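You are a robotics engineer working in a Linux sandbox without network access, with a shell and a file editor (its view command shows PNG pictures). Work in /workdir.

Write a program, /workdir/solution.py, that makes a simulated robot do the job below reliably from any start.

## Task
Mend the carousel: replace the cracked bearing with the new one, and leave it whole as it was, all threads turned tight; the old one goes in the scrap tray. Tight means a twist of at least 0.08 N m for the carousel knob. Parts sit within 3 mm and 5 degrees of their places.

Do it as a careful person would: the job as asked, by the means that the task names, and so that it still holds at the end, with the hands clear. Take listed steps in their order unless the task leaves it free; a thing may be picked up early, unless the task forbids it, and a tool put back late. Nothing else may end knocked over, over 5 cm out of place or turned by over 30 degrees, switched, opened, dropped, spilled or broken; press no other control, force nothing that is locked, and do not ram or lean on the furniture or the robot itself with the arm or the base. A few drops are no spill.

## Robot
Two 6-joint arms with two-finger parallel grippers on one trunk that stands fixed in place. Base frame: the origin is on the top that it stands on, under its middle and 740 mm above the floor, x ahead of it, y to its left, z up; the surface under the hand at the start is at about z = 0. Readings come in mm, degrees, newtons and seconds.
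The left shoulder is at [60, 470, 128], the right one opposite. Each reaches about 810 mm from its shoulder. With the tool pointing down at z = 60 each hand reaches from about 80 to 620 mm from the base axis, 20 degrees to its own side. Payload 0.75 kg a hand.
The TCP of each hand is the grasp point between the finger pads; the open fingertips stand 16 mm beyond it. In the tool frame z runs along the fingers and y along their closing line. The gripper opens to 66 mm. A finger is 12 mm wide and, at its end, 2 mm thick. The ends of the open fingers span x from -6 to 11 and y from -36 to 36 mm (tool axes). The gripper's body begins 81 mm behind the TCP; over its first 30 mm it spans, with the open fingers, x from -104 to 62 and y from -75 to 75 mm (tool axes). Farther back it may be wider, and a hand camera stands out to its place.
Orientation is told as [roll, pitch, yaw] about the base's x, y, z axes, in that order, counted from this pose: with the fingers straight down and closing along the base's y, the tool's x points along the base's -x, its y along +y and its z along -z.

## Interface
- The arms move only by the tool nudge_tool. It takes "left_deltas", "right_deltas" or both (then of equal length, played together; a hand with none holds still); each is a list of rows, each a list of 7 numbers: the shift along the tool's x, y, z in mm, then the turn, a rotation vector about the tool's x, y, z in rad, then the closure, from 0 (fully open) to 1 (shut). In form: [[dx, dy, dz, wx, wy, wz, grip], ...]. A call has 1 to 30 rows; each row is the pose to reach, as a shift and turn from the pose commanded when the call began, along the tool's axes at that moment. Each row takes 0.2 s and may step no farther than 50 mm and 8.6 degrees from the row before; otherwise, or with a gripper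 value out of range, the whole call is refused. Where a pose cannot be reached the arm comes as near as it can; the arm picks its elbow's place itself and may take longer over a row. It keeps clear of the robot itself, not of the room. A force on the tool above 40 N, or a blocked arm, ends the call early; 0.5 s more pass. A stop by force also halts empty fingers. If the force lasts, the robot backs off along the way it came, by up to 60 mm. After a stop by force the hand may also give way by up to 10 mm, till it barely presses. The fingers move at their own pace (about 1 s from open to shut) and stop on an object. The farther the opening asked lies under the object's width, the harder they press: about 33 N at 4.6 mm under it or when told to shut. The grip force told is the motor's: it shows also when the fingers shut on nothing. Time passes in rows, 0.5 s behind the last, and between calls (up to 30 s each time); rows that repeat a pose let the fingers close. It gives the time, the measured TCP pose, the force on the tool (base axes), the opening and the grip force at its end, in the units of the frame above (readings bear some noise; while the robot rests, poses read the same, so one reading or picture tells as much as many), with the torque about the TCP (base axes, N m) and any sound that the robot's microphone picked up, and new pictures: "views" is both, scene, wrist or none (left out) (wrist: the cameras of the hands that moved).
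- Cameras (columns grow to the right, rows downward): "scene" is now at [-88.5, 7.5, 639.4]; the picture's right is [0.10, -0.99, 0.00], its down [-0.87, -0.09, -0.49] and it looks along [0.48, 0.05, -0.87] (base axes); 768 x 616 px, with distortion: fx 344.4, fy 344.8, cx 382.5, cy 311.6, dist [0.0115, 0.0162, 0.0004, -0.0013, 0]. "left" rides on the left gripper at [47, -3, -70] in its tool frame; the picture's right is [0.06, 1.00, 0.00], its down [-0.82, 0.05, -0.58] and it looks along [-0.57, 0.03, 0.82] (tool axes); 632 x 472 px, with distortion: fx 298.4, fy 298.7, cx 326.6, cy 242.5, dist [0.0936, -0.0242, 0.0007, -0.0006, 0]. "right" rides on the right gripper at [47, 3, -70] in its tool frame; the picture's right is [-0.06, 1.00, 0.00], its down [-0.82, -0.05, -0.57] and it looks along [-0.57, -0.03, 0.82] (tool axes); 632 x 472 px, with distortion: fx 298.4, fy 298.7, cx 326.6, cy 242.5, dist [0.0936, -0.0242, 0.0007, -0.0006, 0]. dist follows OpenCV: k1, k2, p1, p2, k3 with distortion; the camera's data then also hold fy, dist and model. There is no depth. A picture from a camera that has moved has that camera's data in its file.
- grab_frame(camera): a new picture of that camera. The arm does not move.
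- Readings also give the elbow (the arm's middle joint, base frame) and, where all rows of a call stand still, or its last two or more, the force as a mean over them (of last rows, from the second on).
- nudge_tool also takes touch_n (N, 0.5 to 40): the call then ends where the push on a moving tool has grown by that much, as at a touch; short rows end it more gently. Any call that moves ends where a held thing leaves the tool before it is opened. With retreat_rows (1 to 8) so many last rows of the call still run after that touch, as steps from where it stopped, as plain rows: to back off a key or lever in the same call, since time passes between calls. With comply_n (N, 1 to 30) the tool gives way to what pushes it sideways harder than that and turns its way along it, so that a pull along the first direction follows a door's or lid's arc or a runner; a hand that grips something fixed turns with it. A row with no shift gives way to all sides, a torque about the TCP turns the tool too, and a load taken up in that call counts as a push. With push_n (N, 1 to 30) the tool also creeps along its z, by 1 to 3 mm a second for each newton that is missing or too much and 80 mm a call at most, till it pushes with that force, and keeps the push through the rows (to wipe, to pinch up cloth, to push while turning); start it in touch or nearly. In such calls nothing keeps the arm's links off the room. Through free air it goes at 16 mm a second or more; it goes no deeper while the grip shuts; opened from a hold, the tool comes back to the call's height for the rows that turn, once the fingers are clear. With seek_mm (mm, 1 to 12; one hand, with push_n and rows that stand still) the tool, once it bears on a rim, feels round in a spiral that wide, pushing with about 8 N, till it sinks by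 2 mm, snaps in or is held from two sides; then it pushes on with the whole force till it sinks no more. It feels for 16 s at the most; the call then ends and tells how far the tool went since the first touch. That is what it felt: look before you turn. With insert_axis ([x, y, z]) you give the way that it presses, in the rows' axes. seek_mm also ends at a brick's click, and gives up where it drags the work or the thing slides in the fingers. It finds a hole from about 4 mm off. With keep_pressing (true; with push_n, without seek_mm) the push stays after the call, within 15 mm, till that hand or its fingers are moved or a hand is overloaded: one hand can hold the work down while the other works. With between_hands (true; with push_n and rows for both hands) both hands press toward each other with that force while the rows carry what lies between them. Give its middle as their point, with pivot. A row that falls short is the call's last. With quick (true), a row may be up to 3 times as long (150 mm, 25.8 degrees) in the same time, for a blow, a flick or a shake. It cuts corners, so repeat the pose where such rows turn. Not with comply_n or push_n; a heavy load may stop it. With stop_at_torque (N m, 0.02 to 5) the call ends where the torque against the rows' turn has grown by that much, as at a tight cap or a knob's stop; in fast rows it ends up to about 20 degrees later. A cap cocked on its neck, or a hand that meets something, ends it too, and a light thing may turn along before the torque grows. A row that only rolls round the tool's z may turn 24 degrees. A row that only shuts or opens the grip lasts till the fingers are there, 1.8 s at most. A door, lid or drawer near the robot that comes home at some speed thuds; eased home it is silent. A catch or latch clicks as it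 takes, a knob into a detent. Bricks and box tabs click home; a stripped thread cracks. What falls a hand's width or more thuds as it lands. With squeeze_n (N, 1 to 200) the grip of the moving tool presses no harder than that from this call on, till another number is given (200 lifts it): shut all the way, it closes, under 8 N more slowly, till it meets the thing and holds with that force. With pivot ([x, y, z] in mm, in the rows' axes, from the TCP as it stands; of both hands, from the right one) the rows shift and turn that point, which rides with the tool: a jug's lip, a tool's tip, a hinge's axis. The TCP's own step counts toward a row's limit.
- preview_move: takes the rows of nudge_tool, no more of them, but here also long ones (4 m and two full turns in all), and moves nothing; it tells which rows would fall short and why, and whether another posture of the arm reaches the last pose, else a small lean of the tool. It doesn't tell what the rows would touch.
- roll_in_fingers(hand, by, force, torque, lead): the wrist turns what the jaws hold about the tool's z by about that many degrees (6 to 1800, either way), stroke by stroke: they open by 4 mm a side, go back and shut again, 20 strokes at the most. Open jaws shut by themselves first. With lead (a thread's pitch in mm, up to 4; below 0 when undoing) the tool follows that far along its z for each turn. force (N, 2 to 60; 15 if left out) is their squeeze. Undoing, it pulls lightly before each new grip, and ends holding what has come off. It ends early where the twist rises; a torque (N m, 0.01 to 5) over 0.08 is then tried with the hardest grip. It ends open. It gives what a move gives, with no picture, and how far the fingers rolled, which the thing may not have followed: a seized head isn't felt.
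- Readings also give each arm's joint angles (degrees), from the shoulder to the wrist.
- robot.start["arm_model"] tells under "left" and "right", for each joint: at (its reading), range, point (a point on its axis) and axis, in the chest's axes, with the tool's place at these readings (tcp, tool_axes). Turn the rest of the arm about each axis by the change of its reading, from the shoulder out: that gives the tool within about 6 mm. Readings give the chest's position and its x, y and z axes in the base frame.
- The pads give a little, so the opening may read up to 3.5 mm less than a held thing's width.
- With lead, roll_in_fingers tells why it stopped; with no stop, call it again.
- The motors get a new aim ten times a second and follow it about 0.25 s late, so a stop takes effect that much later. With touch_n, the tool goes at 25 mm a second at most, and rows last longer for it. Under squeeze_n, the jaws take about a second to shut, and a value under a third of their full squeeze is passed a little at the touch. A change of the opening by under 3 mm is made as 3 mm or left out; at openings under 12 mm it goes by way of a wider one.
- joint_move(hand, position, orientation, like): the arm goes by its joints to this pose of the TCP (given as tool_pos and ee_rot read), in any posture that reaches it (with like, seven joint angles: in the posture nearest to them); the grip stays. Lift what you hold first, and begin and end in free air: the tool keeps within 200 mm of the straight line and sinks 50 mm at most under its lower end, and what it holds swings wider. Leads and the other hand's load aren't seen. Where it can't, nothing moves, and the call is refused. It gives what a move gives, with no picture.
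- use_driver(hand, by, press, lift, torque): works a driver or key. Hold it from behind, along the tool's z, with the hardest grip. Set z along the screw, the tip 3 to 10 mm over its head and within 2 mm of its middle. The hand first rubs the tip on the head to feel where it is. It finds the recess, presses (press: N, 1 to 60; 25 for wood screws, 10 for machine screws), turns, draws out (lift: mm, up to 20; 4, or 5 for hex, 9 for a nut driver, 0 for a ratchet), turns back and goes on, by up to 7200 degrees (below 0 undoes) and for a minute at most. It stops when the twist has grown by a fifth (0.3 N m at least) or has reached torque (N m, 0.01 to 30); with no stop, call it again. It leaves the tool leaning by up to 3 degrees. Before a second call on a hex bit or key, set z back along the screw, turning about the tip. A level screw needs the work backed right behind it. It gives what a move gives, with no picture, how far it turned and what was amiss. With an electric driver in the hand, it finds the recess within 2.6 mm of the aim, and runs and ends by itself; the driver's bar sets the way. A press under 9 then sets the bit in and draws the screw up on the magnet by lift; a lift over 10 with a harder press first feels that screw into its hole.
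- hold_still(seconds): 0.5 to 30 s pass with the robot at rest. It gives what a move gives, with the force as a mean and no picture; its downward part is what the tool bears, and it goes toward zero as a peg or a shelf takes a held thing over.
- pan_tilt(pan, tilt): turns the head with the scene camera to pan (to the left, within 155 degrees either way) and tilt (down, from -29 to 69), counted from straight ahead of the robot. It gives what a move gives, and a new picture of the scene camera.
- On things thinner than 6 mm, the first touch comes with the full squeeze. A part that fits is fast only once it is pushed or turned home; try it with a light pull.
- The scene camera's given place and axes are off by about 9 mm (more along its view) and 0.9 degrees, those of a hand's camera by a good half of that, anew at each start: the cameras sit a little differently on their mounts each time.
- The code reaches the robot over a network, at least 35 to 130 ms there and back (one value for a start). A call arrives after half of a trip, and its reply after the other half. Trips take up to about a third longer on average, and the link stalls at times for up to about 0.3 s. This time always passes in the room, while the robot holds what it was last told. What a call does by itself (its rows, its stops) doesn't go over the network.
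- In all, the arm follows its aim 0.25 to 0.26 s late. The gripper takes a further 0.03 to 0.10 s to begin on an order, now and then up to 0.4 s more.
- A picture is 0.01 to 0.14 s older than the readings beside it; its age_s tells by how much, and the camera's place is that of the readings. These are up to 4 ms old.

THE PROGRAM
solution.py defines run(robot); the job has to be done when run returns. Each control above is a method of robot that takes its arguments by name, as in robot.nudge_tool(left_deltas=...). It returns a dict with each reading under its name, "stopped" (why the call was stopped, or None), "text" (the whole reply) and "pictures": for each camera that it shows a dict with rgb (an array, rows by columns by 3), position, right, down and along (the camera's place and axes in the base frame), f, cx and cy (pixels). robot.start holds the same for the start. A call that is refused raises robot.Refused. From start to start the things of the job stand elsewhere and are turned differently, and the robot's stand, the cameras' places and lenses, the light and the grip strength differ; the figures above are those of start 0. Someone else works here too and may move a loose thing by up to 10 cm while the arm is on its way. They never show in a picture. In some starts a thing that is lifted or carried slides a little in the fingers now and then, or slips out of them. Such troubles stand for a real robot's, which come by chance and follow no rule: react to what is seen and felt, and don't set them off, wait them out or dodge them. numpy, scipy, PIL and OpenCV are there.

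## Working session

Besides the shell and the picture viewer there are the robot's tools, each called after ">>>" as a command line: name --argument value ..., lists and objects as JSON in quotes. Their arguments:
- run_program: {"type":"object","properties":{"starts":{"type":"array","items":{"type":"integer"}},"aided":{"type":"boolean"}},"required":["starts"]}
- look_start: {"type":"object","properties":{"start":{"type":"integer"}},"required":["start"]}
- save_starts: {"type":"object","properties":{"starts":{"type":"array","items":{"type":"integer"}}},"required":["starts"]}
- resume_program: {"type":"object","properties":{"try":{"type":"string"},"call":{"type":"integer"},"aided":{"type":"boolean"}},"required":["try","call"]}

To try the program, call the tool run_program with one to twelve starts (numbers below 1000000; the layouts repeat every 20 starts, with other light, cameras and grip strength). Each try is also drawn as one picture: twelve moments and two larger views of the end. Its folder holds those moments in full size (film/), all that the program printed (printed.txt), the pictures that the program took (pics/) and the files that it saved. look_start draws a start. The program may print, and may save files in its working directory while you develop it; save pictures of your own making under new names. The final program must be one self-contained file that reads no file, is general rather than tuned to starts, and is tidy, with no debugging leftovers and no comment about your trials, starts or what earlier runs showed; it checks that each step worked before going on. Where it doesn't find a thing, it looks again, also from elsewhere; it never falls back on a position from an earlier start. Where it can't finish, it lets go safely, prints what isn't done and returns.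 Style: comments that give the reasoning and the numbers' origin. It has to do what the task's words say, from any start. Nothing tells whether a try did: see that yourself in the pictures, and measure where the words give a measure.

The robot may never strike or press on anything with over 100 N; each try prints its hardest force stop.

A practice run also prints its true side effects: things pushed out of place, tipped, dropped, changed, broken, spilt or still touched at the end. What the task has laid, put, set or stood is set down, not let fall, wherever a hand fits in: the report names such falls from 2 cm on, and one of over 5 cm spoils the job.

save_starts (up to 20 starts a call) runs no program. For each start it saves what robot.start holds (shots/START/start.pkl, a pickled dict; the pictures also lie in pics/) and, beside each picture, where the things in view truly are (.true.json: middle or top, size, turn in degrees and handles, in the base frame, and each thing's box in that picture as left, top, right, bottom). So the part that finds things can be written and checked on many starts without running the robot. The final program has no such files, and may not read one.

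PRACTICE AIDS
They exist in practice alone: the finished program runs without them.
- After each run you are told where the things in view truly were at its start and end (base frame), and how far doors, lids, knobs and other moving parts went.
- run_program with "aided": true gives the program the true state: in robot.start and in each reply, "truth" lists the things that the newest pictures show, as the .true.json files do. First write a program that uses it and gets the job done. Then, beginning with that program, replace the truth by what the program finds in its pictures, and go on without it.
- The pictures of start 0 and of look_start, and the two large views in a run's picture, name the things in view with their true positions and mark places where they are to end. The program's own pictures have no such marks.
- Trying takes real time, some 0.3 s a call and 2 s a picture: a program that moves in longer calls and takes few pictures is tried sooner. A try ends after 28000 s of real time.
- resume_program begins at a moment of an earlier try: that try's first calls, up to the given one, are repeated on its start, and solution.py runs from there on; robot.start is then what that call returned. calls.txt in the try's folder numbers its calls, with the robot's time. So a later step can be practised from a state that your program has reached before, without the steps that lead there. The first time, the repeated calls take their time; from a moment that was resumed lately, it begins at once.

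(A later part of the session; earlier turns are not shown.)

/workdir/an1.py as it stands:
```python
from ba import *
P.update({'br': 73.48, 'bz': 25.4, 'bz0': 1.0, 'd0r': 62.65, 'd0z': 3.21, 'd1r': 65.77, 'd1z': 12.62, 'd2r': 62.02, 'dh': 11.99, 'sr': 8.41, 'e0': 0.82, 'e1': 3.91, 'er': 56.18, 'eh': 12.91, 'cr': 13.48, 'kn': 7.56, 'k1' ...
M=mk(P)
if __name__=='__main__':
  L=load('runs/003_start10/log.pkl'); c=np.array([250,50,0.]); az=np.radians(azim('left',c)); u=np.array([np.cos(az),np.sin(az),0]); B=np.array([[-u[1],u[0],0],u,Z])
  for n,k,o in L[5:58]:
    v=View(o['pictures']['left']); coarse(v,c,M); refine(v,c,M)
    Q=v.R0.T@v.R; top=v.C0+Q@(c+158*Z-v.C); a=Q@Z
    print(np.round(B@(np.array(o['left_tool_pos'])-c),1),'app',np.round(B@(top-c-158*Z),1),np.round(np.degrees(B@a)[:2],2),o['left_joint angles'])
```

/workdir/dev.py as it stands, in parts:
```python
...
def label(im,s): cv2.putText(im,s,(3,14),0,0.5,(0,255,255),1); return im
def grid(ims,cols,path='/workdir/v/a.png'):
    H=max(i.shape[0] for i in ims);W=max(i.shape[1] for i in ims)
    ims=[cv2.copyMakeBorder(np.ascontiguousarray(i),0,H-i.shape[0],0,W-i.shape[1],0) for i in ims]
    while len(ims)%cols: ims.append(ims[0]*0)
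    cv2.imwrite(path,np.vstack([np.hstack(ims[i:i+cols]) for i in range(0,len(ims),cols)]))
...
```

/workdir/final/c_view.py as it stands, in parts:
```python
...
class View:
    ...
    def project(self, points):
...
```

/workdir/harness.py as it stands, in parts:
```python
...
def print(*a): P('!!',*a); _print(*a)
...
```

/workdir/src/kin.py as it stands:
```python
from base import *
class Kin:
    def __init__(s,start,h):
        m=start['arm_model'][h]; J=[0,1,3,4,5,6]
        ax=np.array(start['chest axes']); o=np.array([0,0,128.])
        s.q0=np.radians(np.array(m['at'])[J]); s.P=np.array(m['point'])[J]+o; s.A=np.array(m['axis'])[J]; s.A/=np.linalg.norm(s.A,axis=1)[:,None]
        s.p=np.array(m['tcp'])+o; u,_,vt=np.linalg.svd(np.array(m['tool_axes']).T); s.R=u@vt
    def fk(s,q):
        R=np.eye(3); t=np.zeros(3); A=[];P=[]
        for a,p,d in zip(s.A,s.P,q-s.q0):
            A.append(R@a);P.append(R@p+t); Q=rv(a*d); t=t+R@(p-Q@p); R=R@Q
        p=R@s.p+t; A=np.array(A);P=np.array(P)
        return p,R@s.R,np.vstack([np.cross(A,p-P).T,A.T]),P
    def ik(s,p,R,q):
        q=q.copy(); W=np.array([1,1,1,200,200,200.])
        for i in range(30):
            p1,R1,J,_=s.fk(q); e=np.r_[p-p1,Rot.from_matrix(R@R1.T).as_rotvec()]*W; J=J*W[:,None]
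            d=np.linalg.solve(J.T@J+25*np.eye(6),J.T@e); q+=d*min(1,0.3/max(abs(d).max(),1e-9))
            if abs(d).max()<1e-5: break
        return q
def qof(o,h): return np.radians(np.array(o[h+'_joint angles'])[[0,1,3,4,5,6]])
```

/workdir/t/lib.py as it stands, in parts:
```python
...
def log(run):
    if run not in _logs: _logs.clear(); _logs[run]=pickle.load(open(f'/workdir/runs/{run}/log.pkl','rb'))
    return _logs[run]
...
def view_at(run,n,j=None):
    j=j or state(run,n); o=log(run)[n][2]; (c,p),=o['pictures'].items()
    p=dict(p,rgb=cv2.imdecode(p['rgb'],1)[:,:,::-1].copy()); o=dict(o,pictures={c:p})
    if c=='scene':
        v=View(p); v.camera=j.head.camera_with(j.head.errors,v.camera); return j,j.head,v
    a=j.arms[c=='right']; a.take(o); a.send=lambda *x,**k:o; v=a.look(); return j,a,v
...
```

View /workdir/v/a.png

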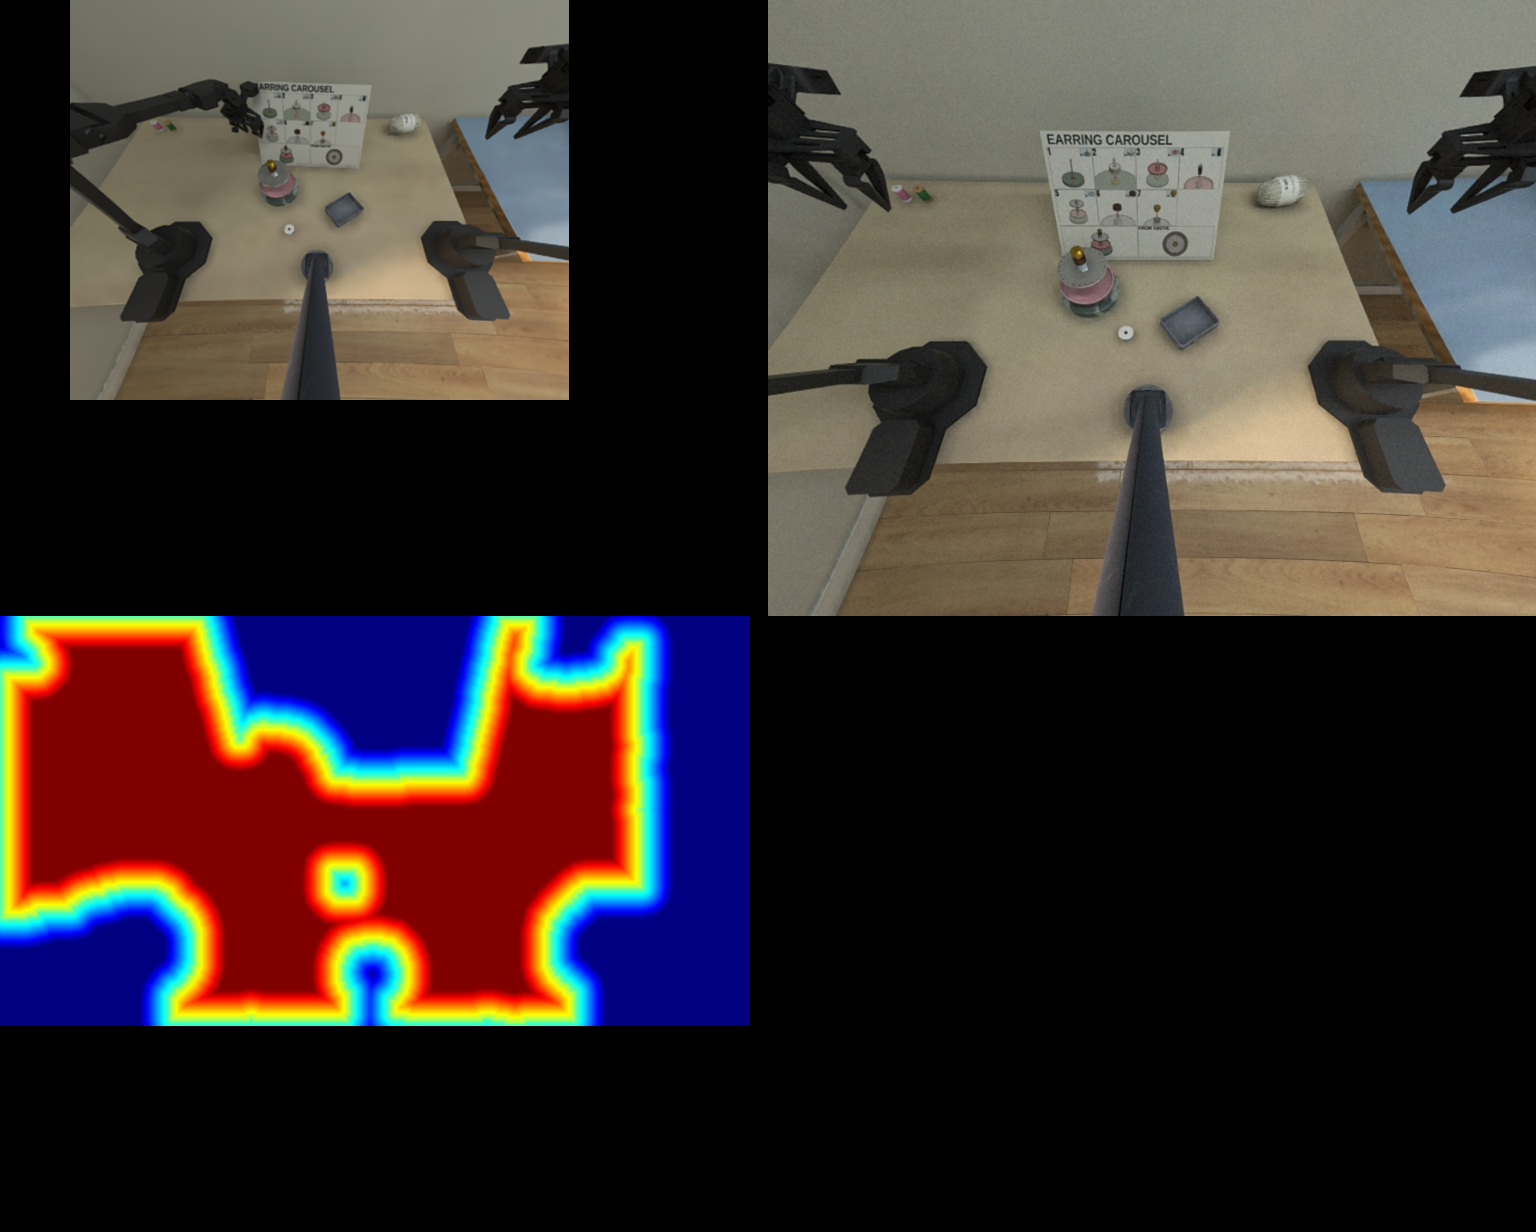

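```bash
cd /workdir; awk '$1>=500' runs/030_start56/dev.txt | grep -v -E "      go|settle|== pick_up|== set_down|clear_hands" | cut -c1-170 | head -60; cat > t/fs.py <<'E'
from lib import *
run=sys.argv[1]; L=log(run)
for k,(nm,kw,o) in enumerate(L):
    ls=[l for l in o.get('text','').split('\n') if 'out of reach' in l]
    if ls: h=ls[0].split()[0]; print(k,o[h+'_joint angles'],o[h+'_tool_pos'],ls[0][60:170])
E
./py t/fs.py 030_start56; grep -E "recog|places|!!" runs/030_start47/dev.txt | grep -A12 "injected slip earring" | cut -c1-190
```

```text
511   lower 148.7 rel [  1.53  -0.57 148.73] at [148.4  148.26 149.78] aim [146.87 148.84 146.55] F [-1.7  2.   8.2]
515   sway True 4
534   lower 47.7 rel [-0.98 -1.85 47.74] at [145.96 147.37  48.78] aim [146.94 149.23  45.05] F [-1.   3.6 11.4]
538   sight l carousel q=0.79 [146.46 147.59   0.72] d [-0.51 -1.81 -0.33] lean [-0.19 -0.21] [([151.0, 150.0, 79.0], -89.0, 0, 538)]
538   height ring dish True 47.9 q=0.79 [([151.0, 150.0, 63.0], -90.0, 0, 538)]
538 == put_on spacer sleeve t=898
538   room l 12.0 [109.  -2. 138.   0.  19.  -1.] tilt 25
541   sight l carousel q=0.82 [147.3  147.44   0.29] d [ 0.84 -0.16 -0.44] lean [-0.12  0.03] [([151.0, 150.0, 79.0], -89.0, 0, 541)]
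543   sight l carousel q=0.88 [147.63 148.1    0.68] d [0.33 0.67 0.39] lean [-0.35  0.34] [([151.0, 150.0, 79.0], -89.0, 0, 543)]
546   sight l spacer sleeve q=0.93 [-47.8  146.08   1.72] d [ 2.06 -0.65 -0.1 ] lean [0.07 0.06] [([-44.0, 148.0, 17.0], -127.0, 0, 546)]
549   sight l spacer sleeve q=0.16 [-31.03 131.62   2.25] d [ 16.77 -14.46   0.53] lean [ 0.01 -0.03] [([-29.0, 86.0, 17.0], -126.0, 0, 549)]
549 !! Trouble: the spacer sleeve is not where it was.
559 == back_on_spindle spacer sleeve t=932
561   sight l carousel q=0.74 [147.42 147.53   0.41] d [-0.21 -0.58 -0.27] lean [-0.12  0.01] [([151.0, 150.0, 79.0], -89.0, 0, 561)]
561   height spacer sleeve False 78.7 q=0.25 [([-29.0, 86.0, 17.0], -126.0, 0, 561)]
562   sight l carousel q=0.82 [147.33 147.39   0.32] d [-0.09 -0.14 -0.08] lean [-0.17  0.06] [([151.0, 150.0, 79.0], -89.0, 0, 562)]
564 == look_for spacer sleeve t=945
565   places spacer sleeve [[-35.0, 85.0, 0.0], [115.0, -85.0, 0.0], [165.0, -75.0, 0.0]] [([-29.0, 86.0, 17.0], -126.0, 0, 565)]
565   room l 12.0 [104.  13. 103.  -0.  64.  -0.] tilt 0
567 !! Trouble: the left arm fell short of a pose.
572 == back_on_spindle spacer sleeve t=962
574   sight l carousel q=0.74 [147.12 147.59   0.31] d [-0.2   0.2  -0.01] lean [-0.1   0.01] [([151.0, 150.0, 79.0], -89.0, 0, 574)]
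574   height spacer sleeve False 80.5 q=0.22 [([-29.0, 86.0, 17.0], -126.0, 0, 574)]
575   sight l carousel q=0.82 [147.17 147.36   0.28] d [ 0.04 -0.23 -0.03] lean [-0.16  0.1 ] [([151.0, 150.0, 79.0], -89.0, 0, 575)]
577 == look_for spacer sleeve t=976
578   places spacer sleeve [[-35.0, 85.0, 0.0], [115.0, -85.0, 0.0], [160.0, -75.0, 0.0]] [([-29.0, 86.0, 17.0], -126.0, 0, 578)]
578   room l 12.0 [104.  13. 103.  -0.  64.  -0.] tilt 0
580 !! Trouble: the left arm fell short of a pose.
585 == back_on_spindle spacer sleeve t=993
587   sight l carousel q=0.74 [147.61 147.25   0.49] d [ 0.44 -0.1   0.21] lean [-0.21  0.07] [([151.0, 150.0, 79.0], -89.0, 0, 587)]
587   height spacer sleeve False 80.1 q=0.21 [([-29.0, 86.0, 17.0], -126.0, 0, 587)]
588   sight l carousel q=0.81 [147.64 147.5    0.37] d [ 0.03  0.24 -0.12] lean [-0.23  0.04] [([151.0, 150.0, 79.0], -89.0, 0, 588)]
590 == look_for spacer sleeve t=1006
591   places spacer sleeve [[-35.0, 85.0, 0.0], [165.0, -75.0, 0.0], [90.0, 365.0, 0.0]] [([-29.0, 86.0, 17.0], -126.0, 0, 591)]
591   room l 12.0 [104.  13. 103.  -0.  64.  -0.] tilt 0
593 !! Trouble: the left arm fell short of a pose.
598 == back_on_spindle spacer sleeve t=1024
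600   sight l carousel q=0.73 [147.53 147.12   0.42] d [-0.11 -0.38  0.05] lean [-0.16  0.09] [([151.0, 150.0, 79.0], -89.0, 0, 600)]
600   height spacer sleeve False 80.2 q=0.22 [([-29.0, 86.0, 17.0], -126.0, 0, 600)]
601   sight l carousel q=0.83 [147.55 147.4    0.4 ] d [ 0.02  0.29 -0.02] lean [-0.18  0.03] [([151.0, 150.0, 79.0], -89.0, 0, 601)]
603 == look_for spacer sleeve t=1037
604   places spacer sleeve [[-35.0, 85.0, 0.0], [115.0, -85.0, 0.0], [165.0, -75.0, 0.0]] [([-29.0, 86.0, 17.0], -126.0, 0, 604)]
604   room l 12.0 [104.  13. 103.  -0.  64.  -0.] tilt 0
606 !! Trouble: the left arm fell short of a pose.
611 == back_on_spindle spacer sleeve t=1054
613   sight l carousel q=0.73 [147.24 147.4    0.19] d [-0.3  -0.   -0.21] lean [-0.14  0.1 ] [([151.0, 150.0, 79.0], -89.0, 0, 613)]
613   height spacer sleeve False 80.3 q=0.22 [([-29.0, 86.0, 17.0], -126.0, 0, 613)]
614   sight l carousel q=0.81 [147.16 147.68   0.15] d [-0.09  0.29 -0.05] lean [-0.17  0.01] [([151.0, 150.0, 79.0], -89.0, 0, 614)]
616 == look_for spacer sleeve t=1068
617   places spacer sleeve [[-35.0, 85.0, 0.0], [160.0, -75.0, 0.0], [90.0, 365.0, 0.0]] [([-29.0, 86.0, 17.0], -126.0, 0, 617)]
617   room l 12.0 [104.  13. 103.  -0.  64.  -0.] tilt 0
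619 !! Trouble: the left arm fell short of a pose.
624 !! Not done: the spacer sleeve is not on the carousel; the earring disc is not on the carousel; the walnut collar is not on the carousel; the carousel knob is not on 
566 [101.3, 6.4, 0.0, 84.2, -3.1, 88.7, 0.5] [-7.1, 80.5, 217.5] w 26 (row 26: the arm would meet the robot's body; short by 10.0 mm and 1.0 degrees)
567 [101.3, 6.4, 0.0, 84.1, -3.1, 88.7, 0.5] [-7.2, 80.4, 217.6] w 1 (row 1: the arm would meet the robot's body; short by 25.0 mm and 3.0 degrees)
579 [101.4, 6.3, 0.0, 84.2, -2.9, 88.7, 0.6] [-7.7, 80.8, 217.4] w 26 (row 26: the arm would meet the robot's body; short by 12.0 mm and 2.0 degrees)
580 [101.5, 6.4, 0.0, 84.0, -2.9, 88.7, 0.6] [-8.8, 80.1, 218.1] w 1 (row 1: the arm would meet the robot's body; short by 22.0 mm and 3.0 degrees)
592 [101.5, 6.3, 0.0, 84.3, -2.9, 88.6, 0.9] [-9.0, 80.7, 217.0] w 26 (row 26: the arm would meet the robot's body; short by 10.0 mm and 1.0 degrees)
593 [101.5, 6.4, 0.0, 84.3, -2.9, 88.6, 0.9] [-9.1, 80.6, 217.2] w 1 (row 1: the arm would meet the robot's body; short by 23.0 mm and 4.0 degrees)
605 [101.4, 6.1, 0.0, 84.5, -2.9, 88.4, 0.7] [-7.8, 81.3, 217.3] w 26 (row 26: the arm would meet the robot's body; short by 10.0 mm and 1.0 degrees)
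606 [101.4, 6.1, 0.0, 84.5, -2.9, 88.4, 0.7] [-8.1, 81.2, 217.4] w 1 (row 1: the arm would meet the robot's body; short by 23.0 mm and 3.0 degrees)
618 [101.5, 5.9, 0.0, 84.6, -2.9, 88.7, 0.5] [-7.9, 82.8, 218.4] w 26 (row 26: the arm would meet the robot's body; short by 11.0 mm and 2.0 degrees)
619 [101.5, 5.9, 0.0, 84.5, -2.9, 88.7, 0.5] [-8.0, 82.7, 218.5] w 1 (row 1: the arm would meet the robot's body; short by 24.0 mm and 3.0 degrees)
610 !! injected slip earring disc near [306.88 159.86 189.55]
612 !! Trouble: the held thing left the tool (injected).
623   places earring disc [[345.0, 275.0, 0.0], [80.0, -75.0, 0.0], [130.0, 330.0, 0.0]] [([349.0, 265.0, 25.0], -76.0, 14, 623)]
626   recog l earring disc q=0.41 s=0.35 col=2.1 [351.81 264.17  15.67] at [345. 275.   0.] lean 9 [([349.0, 265.0, 25.0], -76.0, 14, 626)]
631   recog r earring disc q=0.08 s=0.05 col=1.5 [ 83.3  -70.4   11.58] at [ 80. -75.   0.] lean 5 [([349.0, 265.0, 25.0], -76.0, 14, 631)]
636   recog l earring disc q=0.00 s=0.00 col=9.0 [128.49 332.87  11.72] at [130. 330.   0.] lean 0 [([349.0, 265.0, 25.0], -76.0, 14, 636)]
639   places earring disc [[350.0, 275.0, 0.0], [85.0, -75.0, 0.0], [385.0, -100.0, 0.0]] [([349.0, 265.0, 25.0], -76.0, 14, 639)]
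642   recog l earring disc q=0.39 s=0.31 col=2.1 [350.82 264.02  16.65] at [350. 275.   0.] lean 8 [([349.0, 265.0, 25.0], -76.0, 14, 642)]
647   recog r earring disc q=0.08 s=0.05 col=1.4 [ 81.11 -73.12  12.43] at [ 85. -75.   0.] lean 3 [([349.0, 265.0, 25.0], -76.0, 14, 647)]
651   recog r earring disc q=0.17 s=0.11 col=2.3 [380.   -84.63  14.12] at [ 385. -100.    0.] lean 6 [([349.0, 265.0, 25.0], -76.0, 14, 651)]
654   places earring disc [[340.0, 270.0, 0.0], [75.0, -75.0, 0.0], [150.0, 335.0, 0.0]] [([349.0, 265.0, 25.0], -76.0, 14, 654)]
657   recog l earring disc q=0.00 s=0.00 col=9.0 [149.8  337.08  11.9 ] at [150. 335.   0.] lean 0 [([349.0, 265.0, 25.0], -76.0, 14, 657)]
660   places earring disc [[345.0, 260.0, 0.0], [530.0, 80.0, 0.0], [630.0, -10.0, 0.0]] [([349.0, 265.0, 25.0], -76.0, 14, 660)]
```

```bash
cd /workdir; cat > t/post.py <<'E'
from lib import *
ims=[]
for run,ns in (('029_start47',(159,166)),('030_start52',(None,None))):
    L=log(run)
    if ns[0] is None:
        ls=[int(l.split()[0]) for l in open(f'runs/{run}/dev.txt') if 'places carousel knob' in l]
        w=[n for n in ls if 'scene' not in L[n][2]['pictures'] and L[n][2]['pictures']]; ns=[w[2],w[5]]
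    for n in ns:
        j,a,v=view_at(run,n); im=v.rgb[:,:,::-1].copy()
        for z in range(0,640,50):
            for x,c in ((0,(0,0,255)),(-50,(0,255,255)),(-100,(0,255,0)),(-150,(255,255,0))):
                p=v.project(np.array([x,0,z*1.])); cv2.circle(im,tuple(int(t) for t in p),2 if z%100 else 3,c,-1)
        ims.append(label(im,f'{run} {n}'))
grid(ims,2)
E
./py t/post.py
```

```text
(no output)
```

View /workdir/v/a.png

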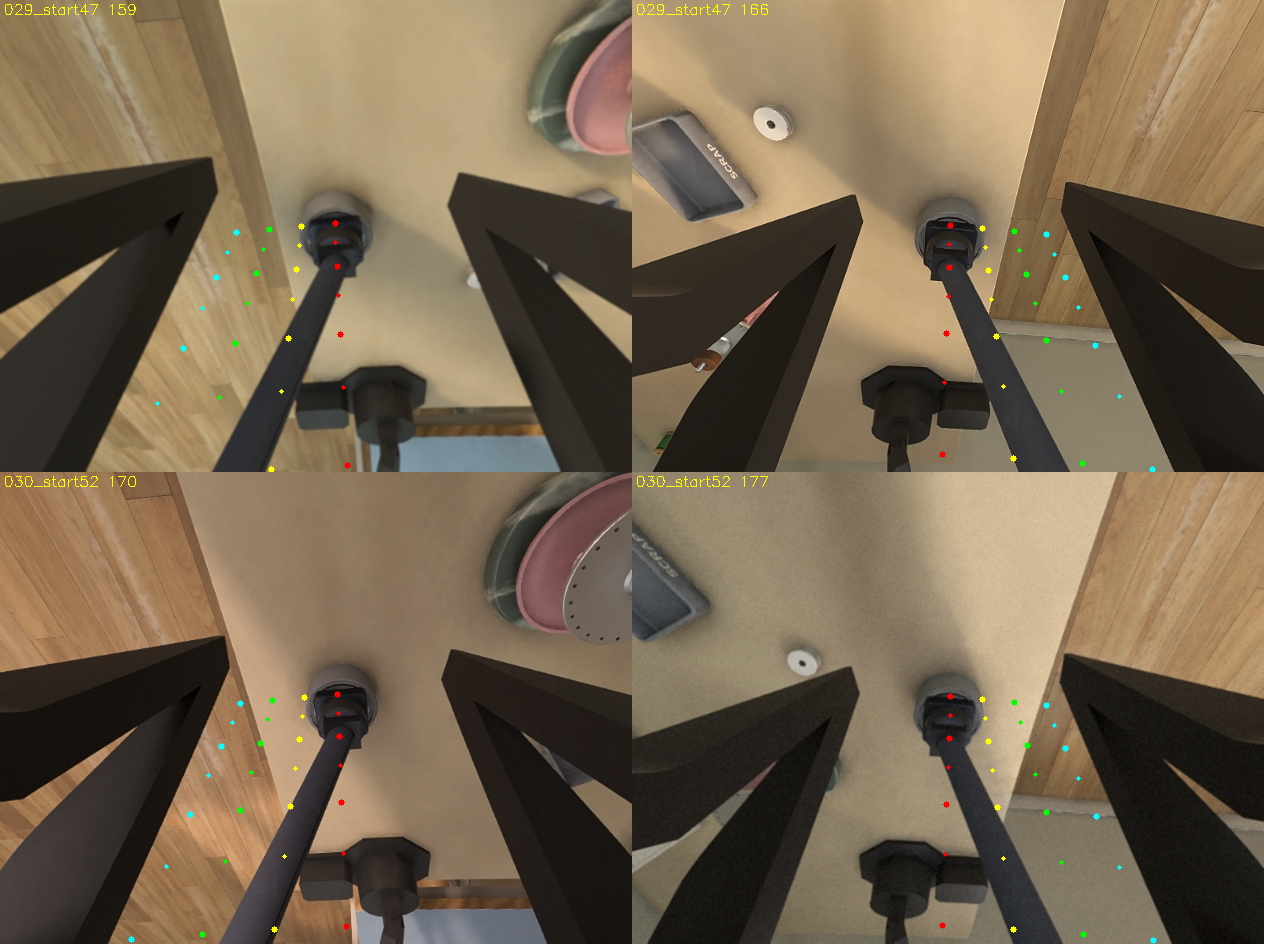

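```bash
cd /workdir && ls final/ && wc -l final/*.py && cat build.sh
```

```text
a_geometry.py
b_shapes.py
c_view.py
d_arm.py
e_table.py
f_job.py
   97 final/a_geometry.py
  191 final/b_shapes.py
  178 final/c_view.py
  365 final/d_arm.py
   89 final/e_table.py
  673 final/f_job.py
 1593 total
#!/bin/bash
# build.sh [extra files...] : final modules (+ harness and extras for development)
cd /workdir; if [ $# -gt 0 ]; then cat final/*.py harness.py "$@" > solution.py; else cat final/*.py > solution.py; fi; python -c "import ast;ast.parse(open('solution.py').read())"
```

```bash
cd /workdir && sed -n 1,330p final/f_job.py
```

```text
# ---------------------------------------------------------------- the job

SPINDLE_TOP = BASE.height
THREAD_START = 155.3  # the knob's foot when it rests on the stud's first turn
STROKE = 150  # the wrist rolls 175 degrees to either side
TRAVEL_HEIGHT = 215.0  # of the TCP: fingertips and load then pass over the whole carousel, which is 175 high
TILTS = (-35, 50)  # of the fingers at the table: beyond, the gripper's body or the camera would touch it first
SLACK = 20  # by so much the fingers open round a part on the table; wider, they would need more room


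class Job:
    def __init__(self, robot):
        self.head, self.arms = Head(robot), [Arm(robot, "left"), Arm(robot, "right")]
        self.old = Part("cracked bearing", BEARING, (0.32, -0.58, -1.1), seat=32, grip=10.5, width=34.3, tilt=45)
        self.new = Part("new bearing", BEARING, (-0.17, 0.34, 0.8), seat=32, grip=10.5, width=34.3, tilt=45)
        self.knob = Part("carousel knob", KNOB, (0.41, -1.4, -1.0), seat=149, grip=11, width=25.7, tilt=0,
                         leans=(63, 90, 180), waist=17)
        self.above = [Part("ring dish", DISH, (0.49, 0.47, -0.5), seat=48, grip=21, width=24.7, tilt=25, leans=()),
                      Part("spacer sleeve", SPACER, (-0.13, 0.25, -2.4), seat=78, grip=22, width=16, tilt=25),
                      Part("earring disc", DISC, (-0.17, 0.25, -0.2), seat=112, grip=16, width=25.5, tilt=25, leans=()),
                      Part("walnut collar", COLLAR, (0.4, -0.22, -1.75), seat=136, grip=9.5, width=27, tilt=25), self.knob]
        self.carousel = Carousel([self.old] + self.above, self.above[0].colour)
        self.tray = Thing("scrap tray", TRAY, (-0.28, 0.53, -1.05))
        self.parts = [self.old, self.new] + self.above
        self.holder, self.clearance, self.spots = None, None, {}
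        self.calibrated = self.pressed = self.tight = False

    def standing(self, but=None):
        return [thing for thing in [self.carousel, self.tray] + self.parts if thing.stands and thing is not but]

    def bodies(self, but):
        return [body for thing in self.standing(but) for body in thing.bodies()]

    def in_tray(self, part):
        return part.stands and self.tray.stands and TRAY.outside(self.tray.pose.into(part.pose.p)) < -TRAY.wall

    # Getting about.

    def resting(self, arm):
        """Beside the table's middle, out of the other arm's way and of the scene camera's sight."""
        return arm.solve(arm.facing(level(arm.shoulder) + [230, 0, 300], 0))

    def rest(self, *arms):
        for arm in arms:
            if norm(arm.tool.p - arm.forward(self.resting(arm)).p) > 30:
                self.travel(arm, self.resting(arm))

    def use(self, arm):
        self.rest(*(other for other in self.arms if other is not arm))
        return arm

    def travel(self, arm, end):
        """Straight up, across above everything, and straight down."""
        if end is None:
            raise Trouble(f"a place is out of the {arm.hand} arm's reach")
        for joints in (arm.joints, end):
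            if arm.forward(joints).p[2] < TRAVEL_HEIGHT - 10:
                arm.go(arm.lifted(joints, TRAVEL_HEIGHT))
        arm.go(end)

    def roomiest(self, options, opening, but):
        """options: (arm, tool pose, cost). Of those within reach, finds the one that costs least and leaves the hand
        most room, there and on its way in. Returns its arm, its joints and that room in mm, up to 12."""
        hand, ranked = np.vstack([BODY] + fingers(opening + 4)), []
        for arm, tool, cost in options:
            way_in = [tool.raised(-back) + up * UP for back, up in ((0, 0), (15, 0), (30, 0), (45, 0), (45, 40), (45, 80))]
            points = np.vstack([pose.out_of(hand) for pose in way_in])
            # What is neither known nor bare table is taken to rise from its edge as the leaflet does, by 2 in 1.
            room = np.clip((points[:, 2] + 2 * read_map(self.clearance, points)) / 2.2, 0, 12)
            for shape, pose in self.bodies(but):
                near = np.linalg.norm(points - pose.p, axis=1) < np.hypot(shape.radius, shape.height) + 12
                room[near] = np.minimum(room[near], shape.distance(pose.into(points[near])))
            ranked.append((cost + norm(12 - room), arm, tool, room.min()))
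        for _, arm, tool, room in sorted(ranked, key=lambda option: option[0]):
            if (joints := arm.solve(tool)) is not None:
                return arm, joints, room
        return None, None, 0

    def stance(self, arm, place, held, opening, but, side=None):
        """Joints that hold a part upright at this place, from this side if the hand has room there; and that room."""
        bearing = arm.bearing_of(place)
        best = 0 if side is None else np.clip(np.degrees(side - bearing), -60, 60)
        return self.roomiest([(arm, Pose(place, turn((bearing + np.radians(aside)) * UP)) @ held.inverse(), 0.1 * abs(aside - best))
                              for aside in (best, 0, -20, 20, -40, 40, -60, 60)], opening, but)[1:]

    def over_spindle(self, arm, held):
        self.travel(arm, arm.solve(self.carousel.pose.raised(SPINDLE_TOP + 15), held, spin=True))

    # Looking.

    def refit(self, arm, thing, spread):
        """Looks for a thing near its last place, with the hand's camera. Returns the fit, or None."""
        view, guess = arm.look(), thing.pose
        if guess.leaning() < 4:
            guess = Pose(guess.p, turn_onto(guess.axis, UP) @ guess.R)
        others = self.bodies(but=thing) + ([(arm.load[0].shape, arm.tool @ arm.load[1])] if arm.load else [])
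        fit = Fit(view, thing.stack(), guess, spread, others)
        if fit.quality < 0.6:  # it may be farther off than was thought
            fit = max(fit, Fit(view, thing.stack(), guess, spread + spread_of([8, 8, 0], 0), others), key=lambda fit: fit.quality)
        if fit.quality < 0.5:
            return None
        thing.pose, thing.stands = fit.pose, True
        return fit

    def sight(self, arm, thing, spread):
        if (fit := self.refit(arm, thing, spread)) is None:
            thing.stands = False
            raise Trouble(f"the {thing.name} is not where it was")
        return fit

    def hover(self, arm, thing):
        """Goes to where the hand's camera sees a thing from above everything."""
        place, out = level(thing.pose.p) + TRAVEL_HEIGHT * UP, heading(arm.bearing_of(thing.pose.p))
        options = (arm.solve(arm.facing(place - back * out, tilt)) for back, tilt in ((70, 10), (100, 20), (130, 28), (30, 0)))
        self.travel(arm, next((joints for joints in options if joints is not None), None))

    def overview(self, arm, thing):
        self.hover(arm, thing)
        return self.sight(arm, thing, spread_of([8, 8, 1.5], [0.5, 0.5, 6]))

    def shows_on_spindle(self, part, height):
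        """Looks whether a part is topmost on the spindle, its foot near this height, and notes the answer."""
        parts = self.carousel.parts
        parts[part] = height
        if whole := self.refit(part.arm, self.carousel, spread_of([6, 6, 1.5], 0.5)):
            axis, under = self.carousel.pose, self.carousel.stack()[:-1]
            axis = Fit(whole.view, under, axis, spread_of(1.5, 0.5), [(part.shape, axis.raised(height))]).pose
            others = [(shape, axis.raised(foot)) for shape, foot in under]
            fit = Fit(whole.view, part.stack(), axis.raised(height), spread_of([0.7, 0.7, 3], 0.5), others)
            seen = axis.into(fit.pose.p)[2]
            if fit.quality > 0.5 and abs(seen - height) < 6:
                parts[part] = seen if part is self.knob else part.seat
                return True
        del parts[part]
        return False

    def holds(self, arm):
        return arm.load is not None and abs(arm.opening - arm.load[0].width) < 3

    def check_hold(self, arm, insist=True):
        """The held part's pose in the tool as the hand's camera shows it now: it may have slid in the fingers."""
        (part, held), view = arm.load, arm.look()
        if not self.holds(arm):
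            raise Trouble(f"the {part.name} is not between the fingers")
        fit = Fit(view, part.stack(), arm.tool @ held, spread_of([0.7, 0.5, 0.7], [0.5, 1, 0.5], arm.tool.R))
        slid = best_fit(view, part.stack(), arm.tool @ held, spread_of([4, 0.5, 4], [1, 5, 1], arm.tool.R), good=0.6)
        if slid.quality > fit.quality + 0.1:
            fit = slid
        if fit.quality > 0.4:
            arm.load = part, arm.tool.inverse() @ fit.pose
        elif insist:
            raise Trouble(f"the {part.name} does not sit in the fingers as it should")
        return arm.load[1]

    def recognise(self, arm, part, place):
        """The fit of a part at this place, in whichever way it rests there."""
        view, others, spread = arm.look(), self.bodies(but=part), spread_of([6, 6, 2], [3, 3, 8])
        fit = max((Fit(view, part.stack(), rest, spread, others) for rest in part.rests(place)), key=lambda fit: fit.score)
        return best_fit(view, part.stack(), fit.pose, spread, others, good=0.55)

    # Finding things.

    def views(self):
        """Pictures of the table for as long as more are wanted: the head's, then each hand's from high above."""
        for pan, tilt in ((0, 62), (30, 55), (-30, 55)):
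            self.rest(*self.arms)
            yield self.head.look(pan, tilt)
        for arm in self.arms:
            for swing in np.radians([30, 65, 100]) * -np.sign(arm.shoulder[1]):
                self.travel(self.use(arm), arm.solve(arm.facing(level(arm.shoulder) + 280 * heading(swing) + 320 * UP, 0)))
                yield arm.look()

    def locate(self, thing):
        for view in self.views():
            if (fit := Survey(view).find(thing)) is not None:
                thing.pose, thing.stands = Pose(level(fit.pose.p), fit.pose.R), True
                return
        raise Trouble(f"the {thing.name} is nowhere to be seen")

    def shows_at(self, part, place):
        """Sends a hand to look from above whether a part is at this place, and notes how it rests there."""
        looks = [(arm, arm.facing(place, tilt).raised(-back), 0.2 * (back + tilt) + 0.02 * norm(place - arm.shoulder))
                 for arm in self.arms for tilt in (0, 15, 30, 45) for back in (75, 110, 150, 200)]
        arm, joints, room = self.roomiest(looks, FULL_OPENING, part)
        if room > 5:
            self.travel(self.use(arm), joints)
            fit = self.recognise(arm, part, place)
            # Of all the ways to lie, one fits any tangle of edges fairly well: the colour has to agree too.
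            if fit.quality > (0.55 if fit.pose.leaning() < 25 else 0.7) and unlike_in_fit(fit, part) < 3:
                part.pose, part.stands = fit.pose, True
        return part.stands

    def look_for(self, part):
        """From afar a small part is just a patch of colour, so a hand goes and looks at the likely ones."""
        tried = []
        for view in self.views():
            for place in Survey(view).places(part, self.carousel, self.standing()):
                if sum(norm(place - other) < 15 for other in tried) < 2:
                    tried.append(place)
                    if self.shows_at(part, place):
                        return
        raise Trouble(f"the {part.name} is nowhere to be seen")

    def back_on_spindle(self, part):
        """A part that slips out over the spindle comes to rest on it."""
        if [other.seat for other in self.parts[1:]].index(part.seat) != len(self.carousel.parts):
            return False
        self.hover(self.use(part.arm), self.carousel)
        if not self.shows_on_spindle(part, THREAD_START - 2 if part is self.knob else part.seat):
            self.carousel.stands = self.refit(part.arm, self.carousel, spread_of([8, 8, 1.5], 0.5)) is not None
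        return part in self.carousel.parts

    def calibrate(self):
        for arm in self.arms:
            if not arm.find_fingertips():
                print(f"The {arm.hand} camera does not show the fingertips well.")
        self.locate(self.carousel)
        self.rest(*self.arms)
        calibration, view = Calibration(self.arms + [self.head], self.carousel.pose), self.head.look()
        self.carousel.pose = calibration.add(self.head, view, Fit(view, self.carousel.stack(), self.carousel.pose, spread_of(20, 2)))
        for arm in self.arms:
            spread, good = spread_of(20, 3), 0
            for back, z, tilt, roll in ((110, 270, 20, 0), (90, 195, 45, 0), (100, 230, 30, 35), (100, 230, 30, -35),
                                        (0, 225, 0, -100), (0, 225, 0, 100)):
                place = self.carousel.pose.p + z * UP - back * heading(arm.bearing_of(self.carousel.pose.p))
                tool = arm.drawn_in(arm.facing(place, tilt, roll))
                if norm(tool.p - place) < 60 and (joints := arm.solve(tool)) is not None:
                    arm.go(joints)
                    view = arm.look()
                    fit = best_fit(view, self.carousel.stack(), self.carousel.pose, spread)
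                    if fit.quality > 0.6:
                        self.carousel.pose, spread, good = calibration.add(arm, view, fit), spread_of(6, 1.5), good + 1
            if good < 3:
                raise Trouble(f"the {arm.hand} camera does not show the carousel")
            self.rest(arm)
        self.calibrated = True

    def share_out(self):
        """The arm that is nearer to the tray sees to the bearings while the other holds the base down.
        The upper parts go to the arm that is nearer to the carousel; in doubt, to that other one."""
        def away(arm, thing):
            return norm(level(thing.pose.p - arm.shoulder))

        self.old.arm, self.holder = sorted(self.arms, key=lambda arm: away(arm, self.tray))
        self.new.arm = self.old.arm
        for part in self.above:
            part.arm = min(self.arms, key=lambda arm: away(arm, self.carousel) - 30 * (arm is self.holder))

    def map_table(self):
        self.rest(*self.arms)
        self.clearance = Survey(self.head.look()).clearance(self.standing())

    def take_stock(self):
        """Finds what is lost, and chooses where to lay the parts aside."""
        lost = [part for part in self.parts if not (part.stands or part in self.carousel.parts or self.back_on_spindle(part))]
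        for thing in (self.carousel, self.tray):
            if not thing.stands:
                self.locate(thing)
        if self.holder is None:
            self.share_out()
        self.map_table()
        for part in lost:
            self.look_for(part)
            self.map_table()
        self.spots = {}
        for part in sorted(self.above, key=lambda part: -part.shape.radius):
            if part in self.carousel.parts and self.old in self.carousel.parts:
                self.spots[part] = self.free_spot(part.arm, part, part.tilt)

    def free_spot(self, arm, part, *tilts):
        """A place for a part that leaves room for it and for the hand at these tilts, also on the way from the carousel."""
        def in_reach(arm, tilt, farthest=np.inf):
            """The wrist, 200 mm behind the TCP, has to stay between 105 and 500 mm from the shoulder."""
            reach, out = np.linalg.norm(level(spots - arm.shoulder), axis=1), 200 * np.sin(np.radians(tilt))
            return np.minimum(reach - max(105 + out, 210), min(500 + out, farthest) - reach)

        def from_place(place, shift=0):
            return np.linalg.norm(level(spots + shift - place), axis=1)

        spots, centre, shoulder = GRID[::2, ::2].reshape(-1, 3), level(self.carousel.pose.p), level(arm.shoulder)
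        outward, bearing = unit(spots - shoulder), np.arctan2(*(spots - shoulder).T[1::-1])
        margins = [np.full(len(spots), 25.0), spots[:, 0] + 30, read_map(self.clearance, spots) - 70,
                   from_place(0 * X, 50 * outward) - 140,  # the hand overhangs toward the head's post
                   from_place(centre - 150 * heading(self.holder.bearing_of(centre))) - 45]  # the holding hand's camera hangs low
        margins += [in_reach(arm, tilt) for tilt in tilts]
        for t in np.linspace(0.9, 0.3, 7):
            r, a = t * from_place(shoulder) + (1 - t) * norm(centre - shoulder), t * bearing + (1 - t) * arm.bearing_of(centre)
            passed = shoulder + r[:, None] * np.c_[np.cos(a), np.sin(a), 0 * a]
            margins.append(np.where(np.linalg.norm(passed - centre, axis=1) > 180, read_map(self.clearance, passed) - 45, 25))
        margins += [from_place(centre, -back * outward) - 150 for back in (0, 65, 130)]  # the hand lies toward the shoulder
        for thing, place in [(thing, thing.pose.p) for thing in self.standing()] + list(self.spots.items()):
            margins.append(from_place(place) - thing.shape.radius - max(part.shape.radius, 25) - 25)
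        for ahead in (70, 140) if min(tilts) < -10 else ():  # leaning outward, the overhang comes down beyond the part
            margins.append(read_map(self.clearance, spots + ahead * outward) - 60)
            margins += [from_place(thing.pose.p, ahead * outward) - thing.shape.radius - 60 for thing in self.standing()]
        for_its_arm = np.minimum(in_reach(part.arm, part.tilt, 500) - 25, 0)
        return spots[np.argmax(np.min(margins, 0) + 0.3 * for_its_arm - 0.02 * from_place(centre))]

    # Taking and putting.

    def reach_round(self, arm, thing, height, stance, held, opening):
        """Brings the open fingers round the part whose foot is so high on this thing. Returns the part's pose."""
        if stance is None:
            raise Trouble(f"the {thing.name} is out of the {arm.hand} arm's reach")
        arm.open_to(opening)
        self.overview(arm, thing)
        spread = spread_of([4, 4, 1.5], [0.5, 0.5, 4])
        for back, move in ((45, lambda joints: self.travel(arm, joints)), (15, arm.go)):
            move(arm.inverse(thing.pose.raised(height), stance, held + back * UP, spin=True))
            spread = self.sight(arm, thing, spread).spread + spread_of(1, 0.4)
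        arm.settle(arm.inverse(thing.pose.raised(height), stance, held, spin=True), held, within=0.8)
        return thing.pose.raised(height)

    def reach_spindle(self, part):
        height = self.carousel.parts[part]
        stance, _ = self.stance(part.arm, self.carousel.pose.raised(height).p, part.held, FULL_OPENING, self.carousel)
        return self.reach_round(part.arm, self.carousel, height, stance, part.held, FULL_OPENING)

    def grip(self, arm, part, pose, squeeze=33):
        """Shuts the fingers, which bring the part into their middle plane. Returns its pose in the tool."""
        arm.open_to(0, squeeze_n=squeeze)
        if abs(arm.opening - part.width) > 2.5:
            raise Trouble(f"the fingers did not shut on the {part.name}")
        seen = arm.tool.inverse() @ pose
        return Pose(seen.p * [1, 0, 1], turn_onto(seen.axis, unit(seen.axis * [1, 0, 1])) @ seen.R)

    def let_go(self, arm, opening=FULL_OPENING):
        arm.relax()
```

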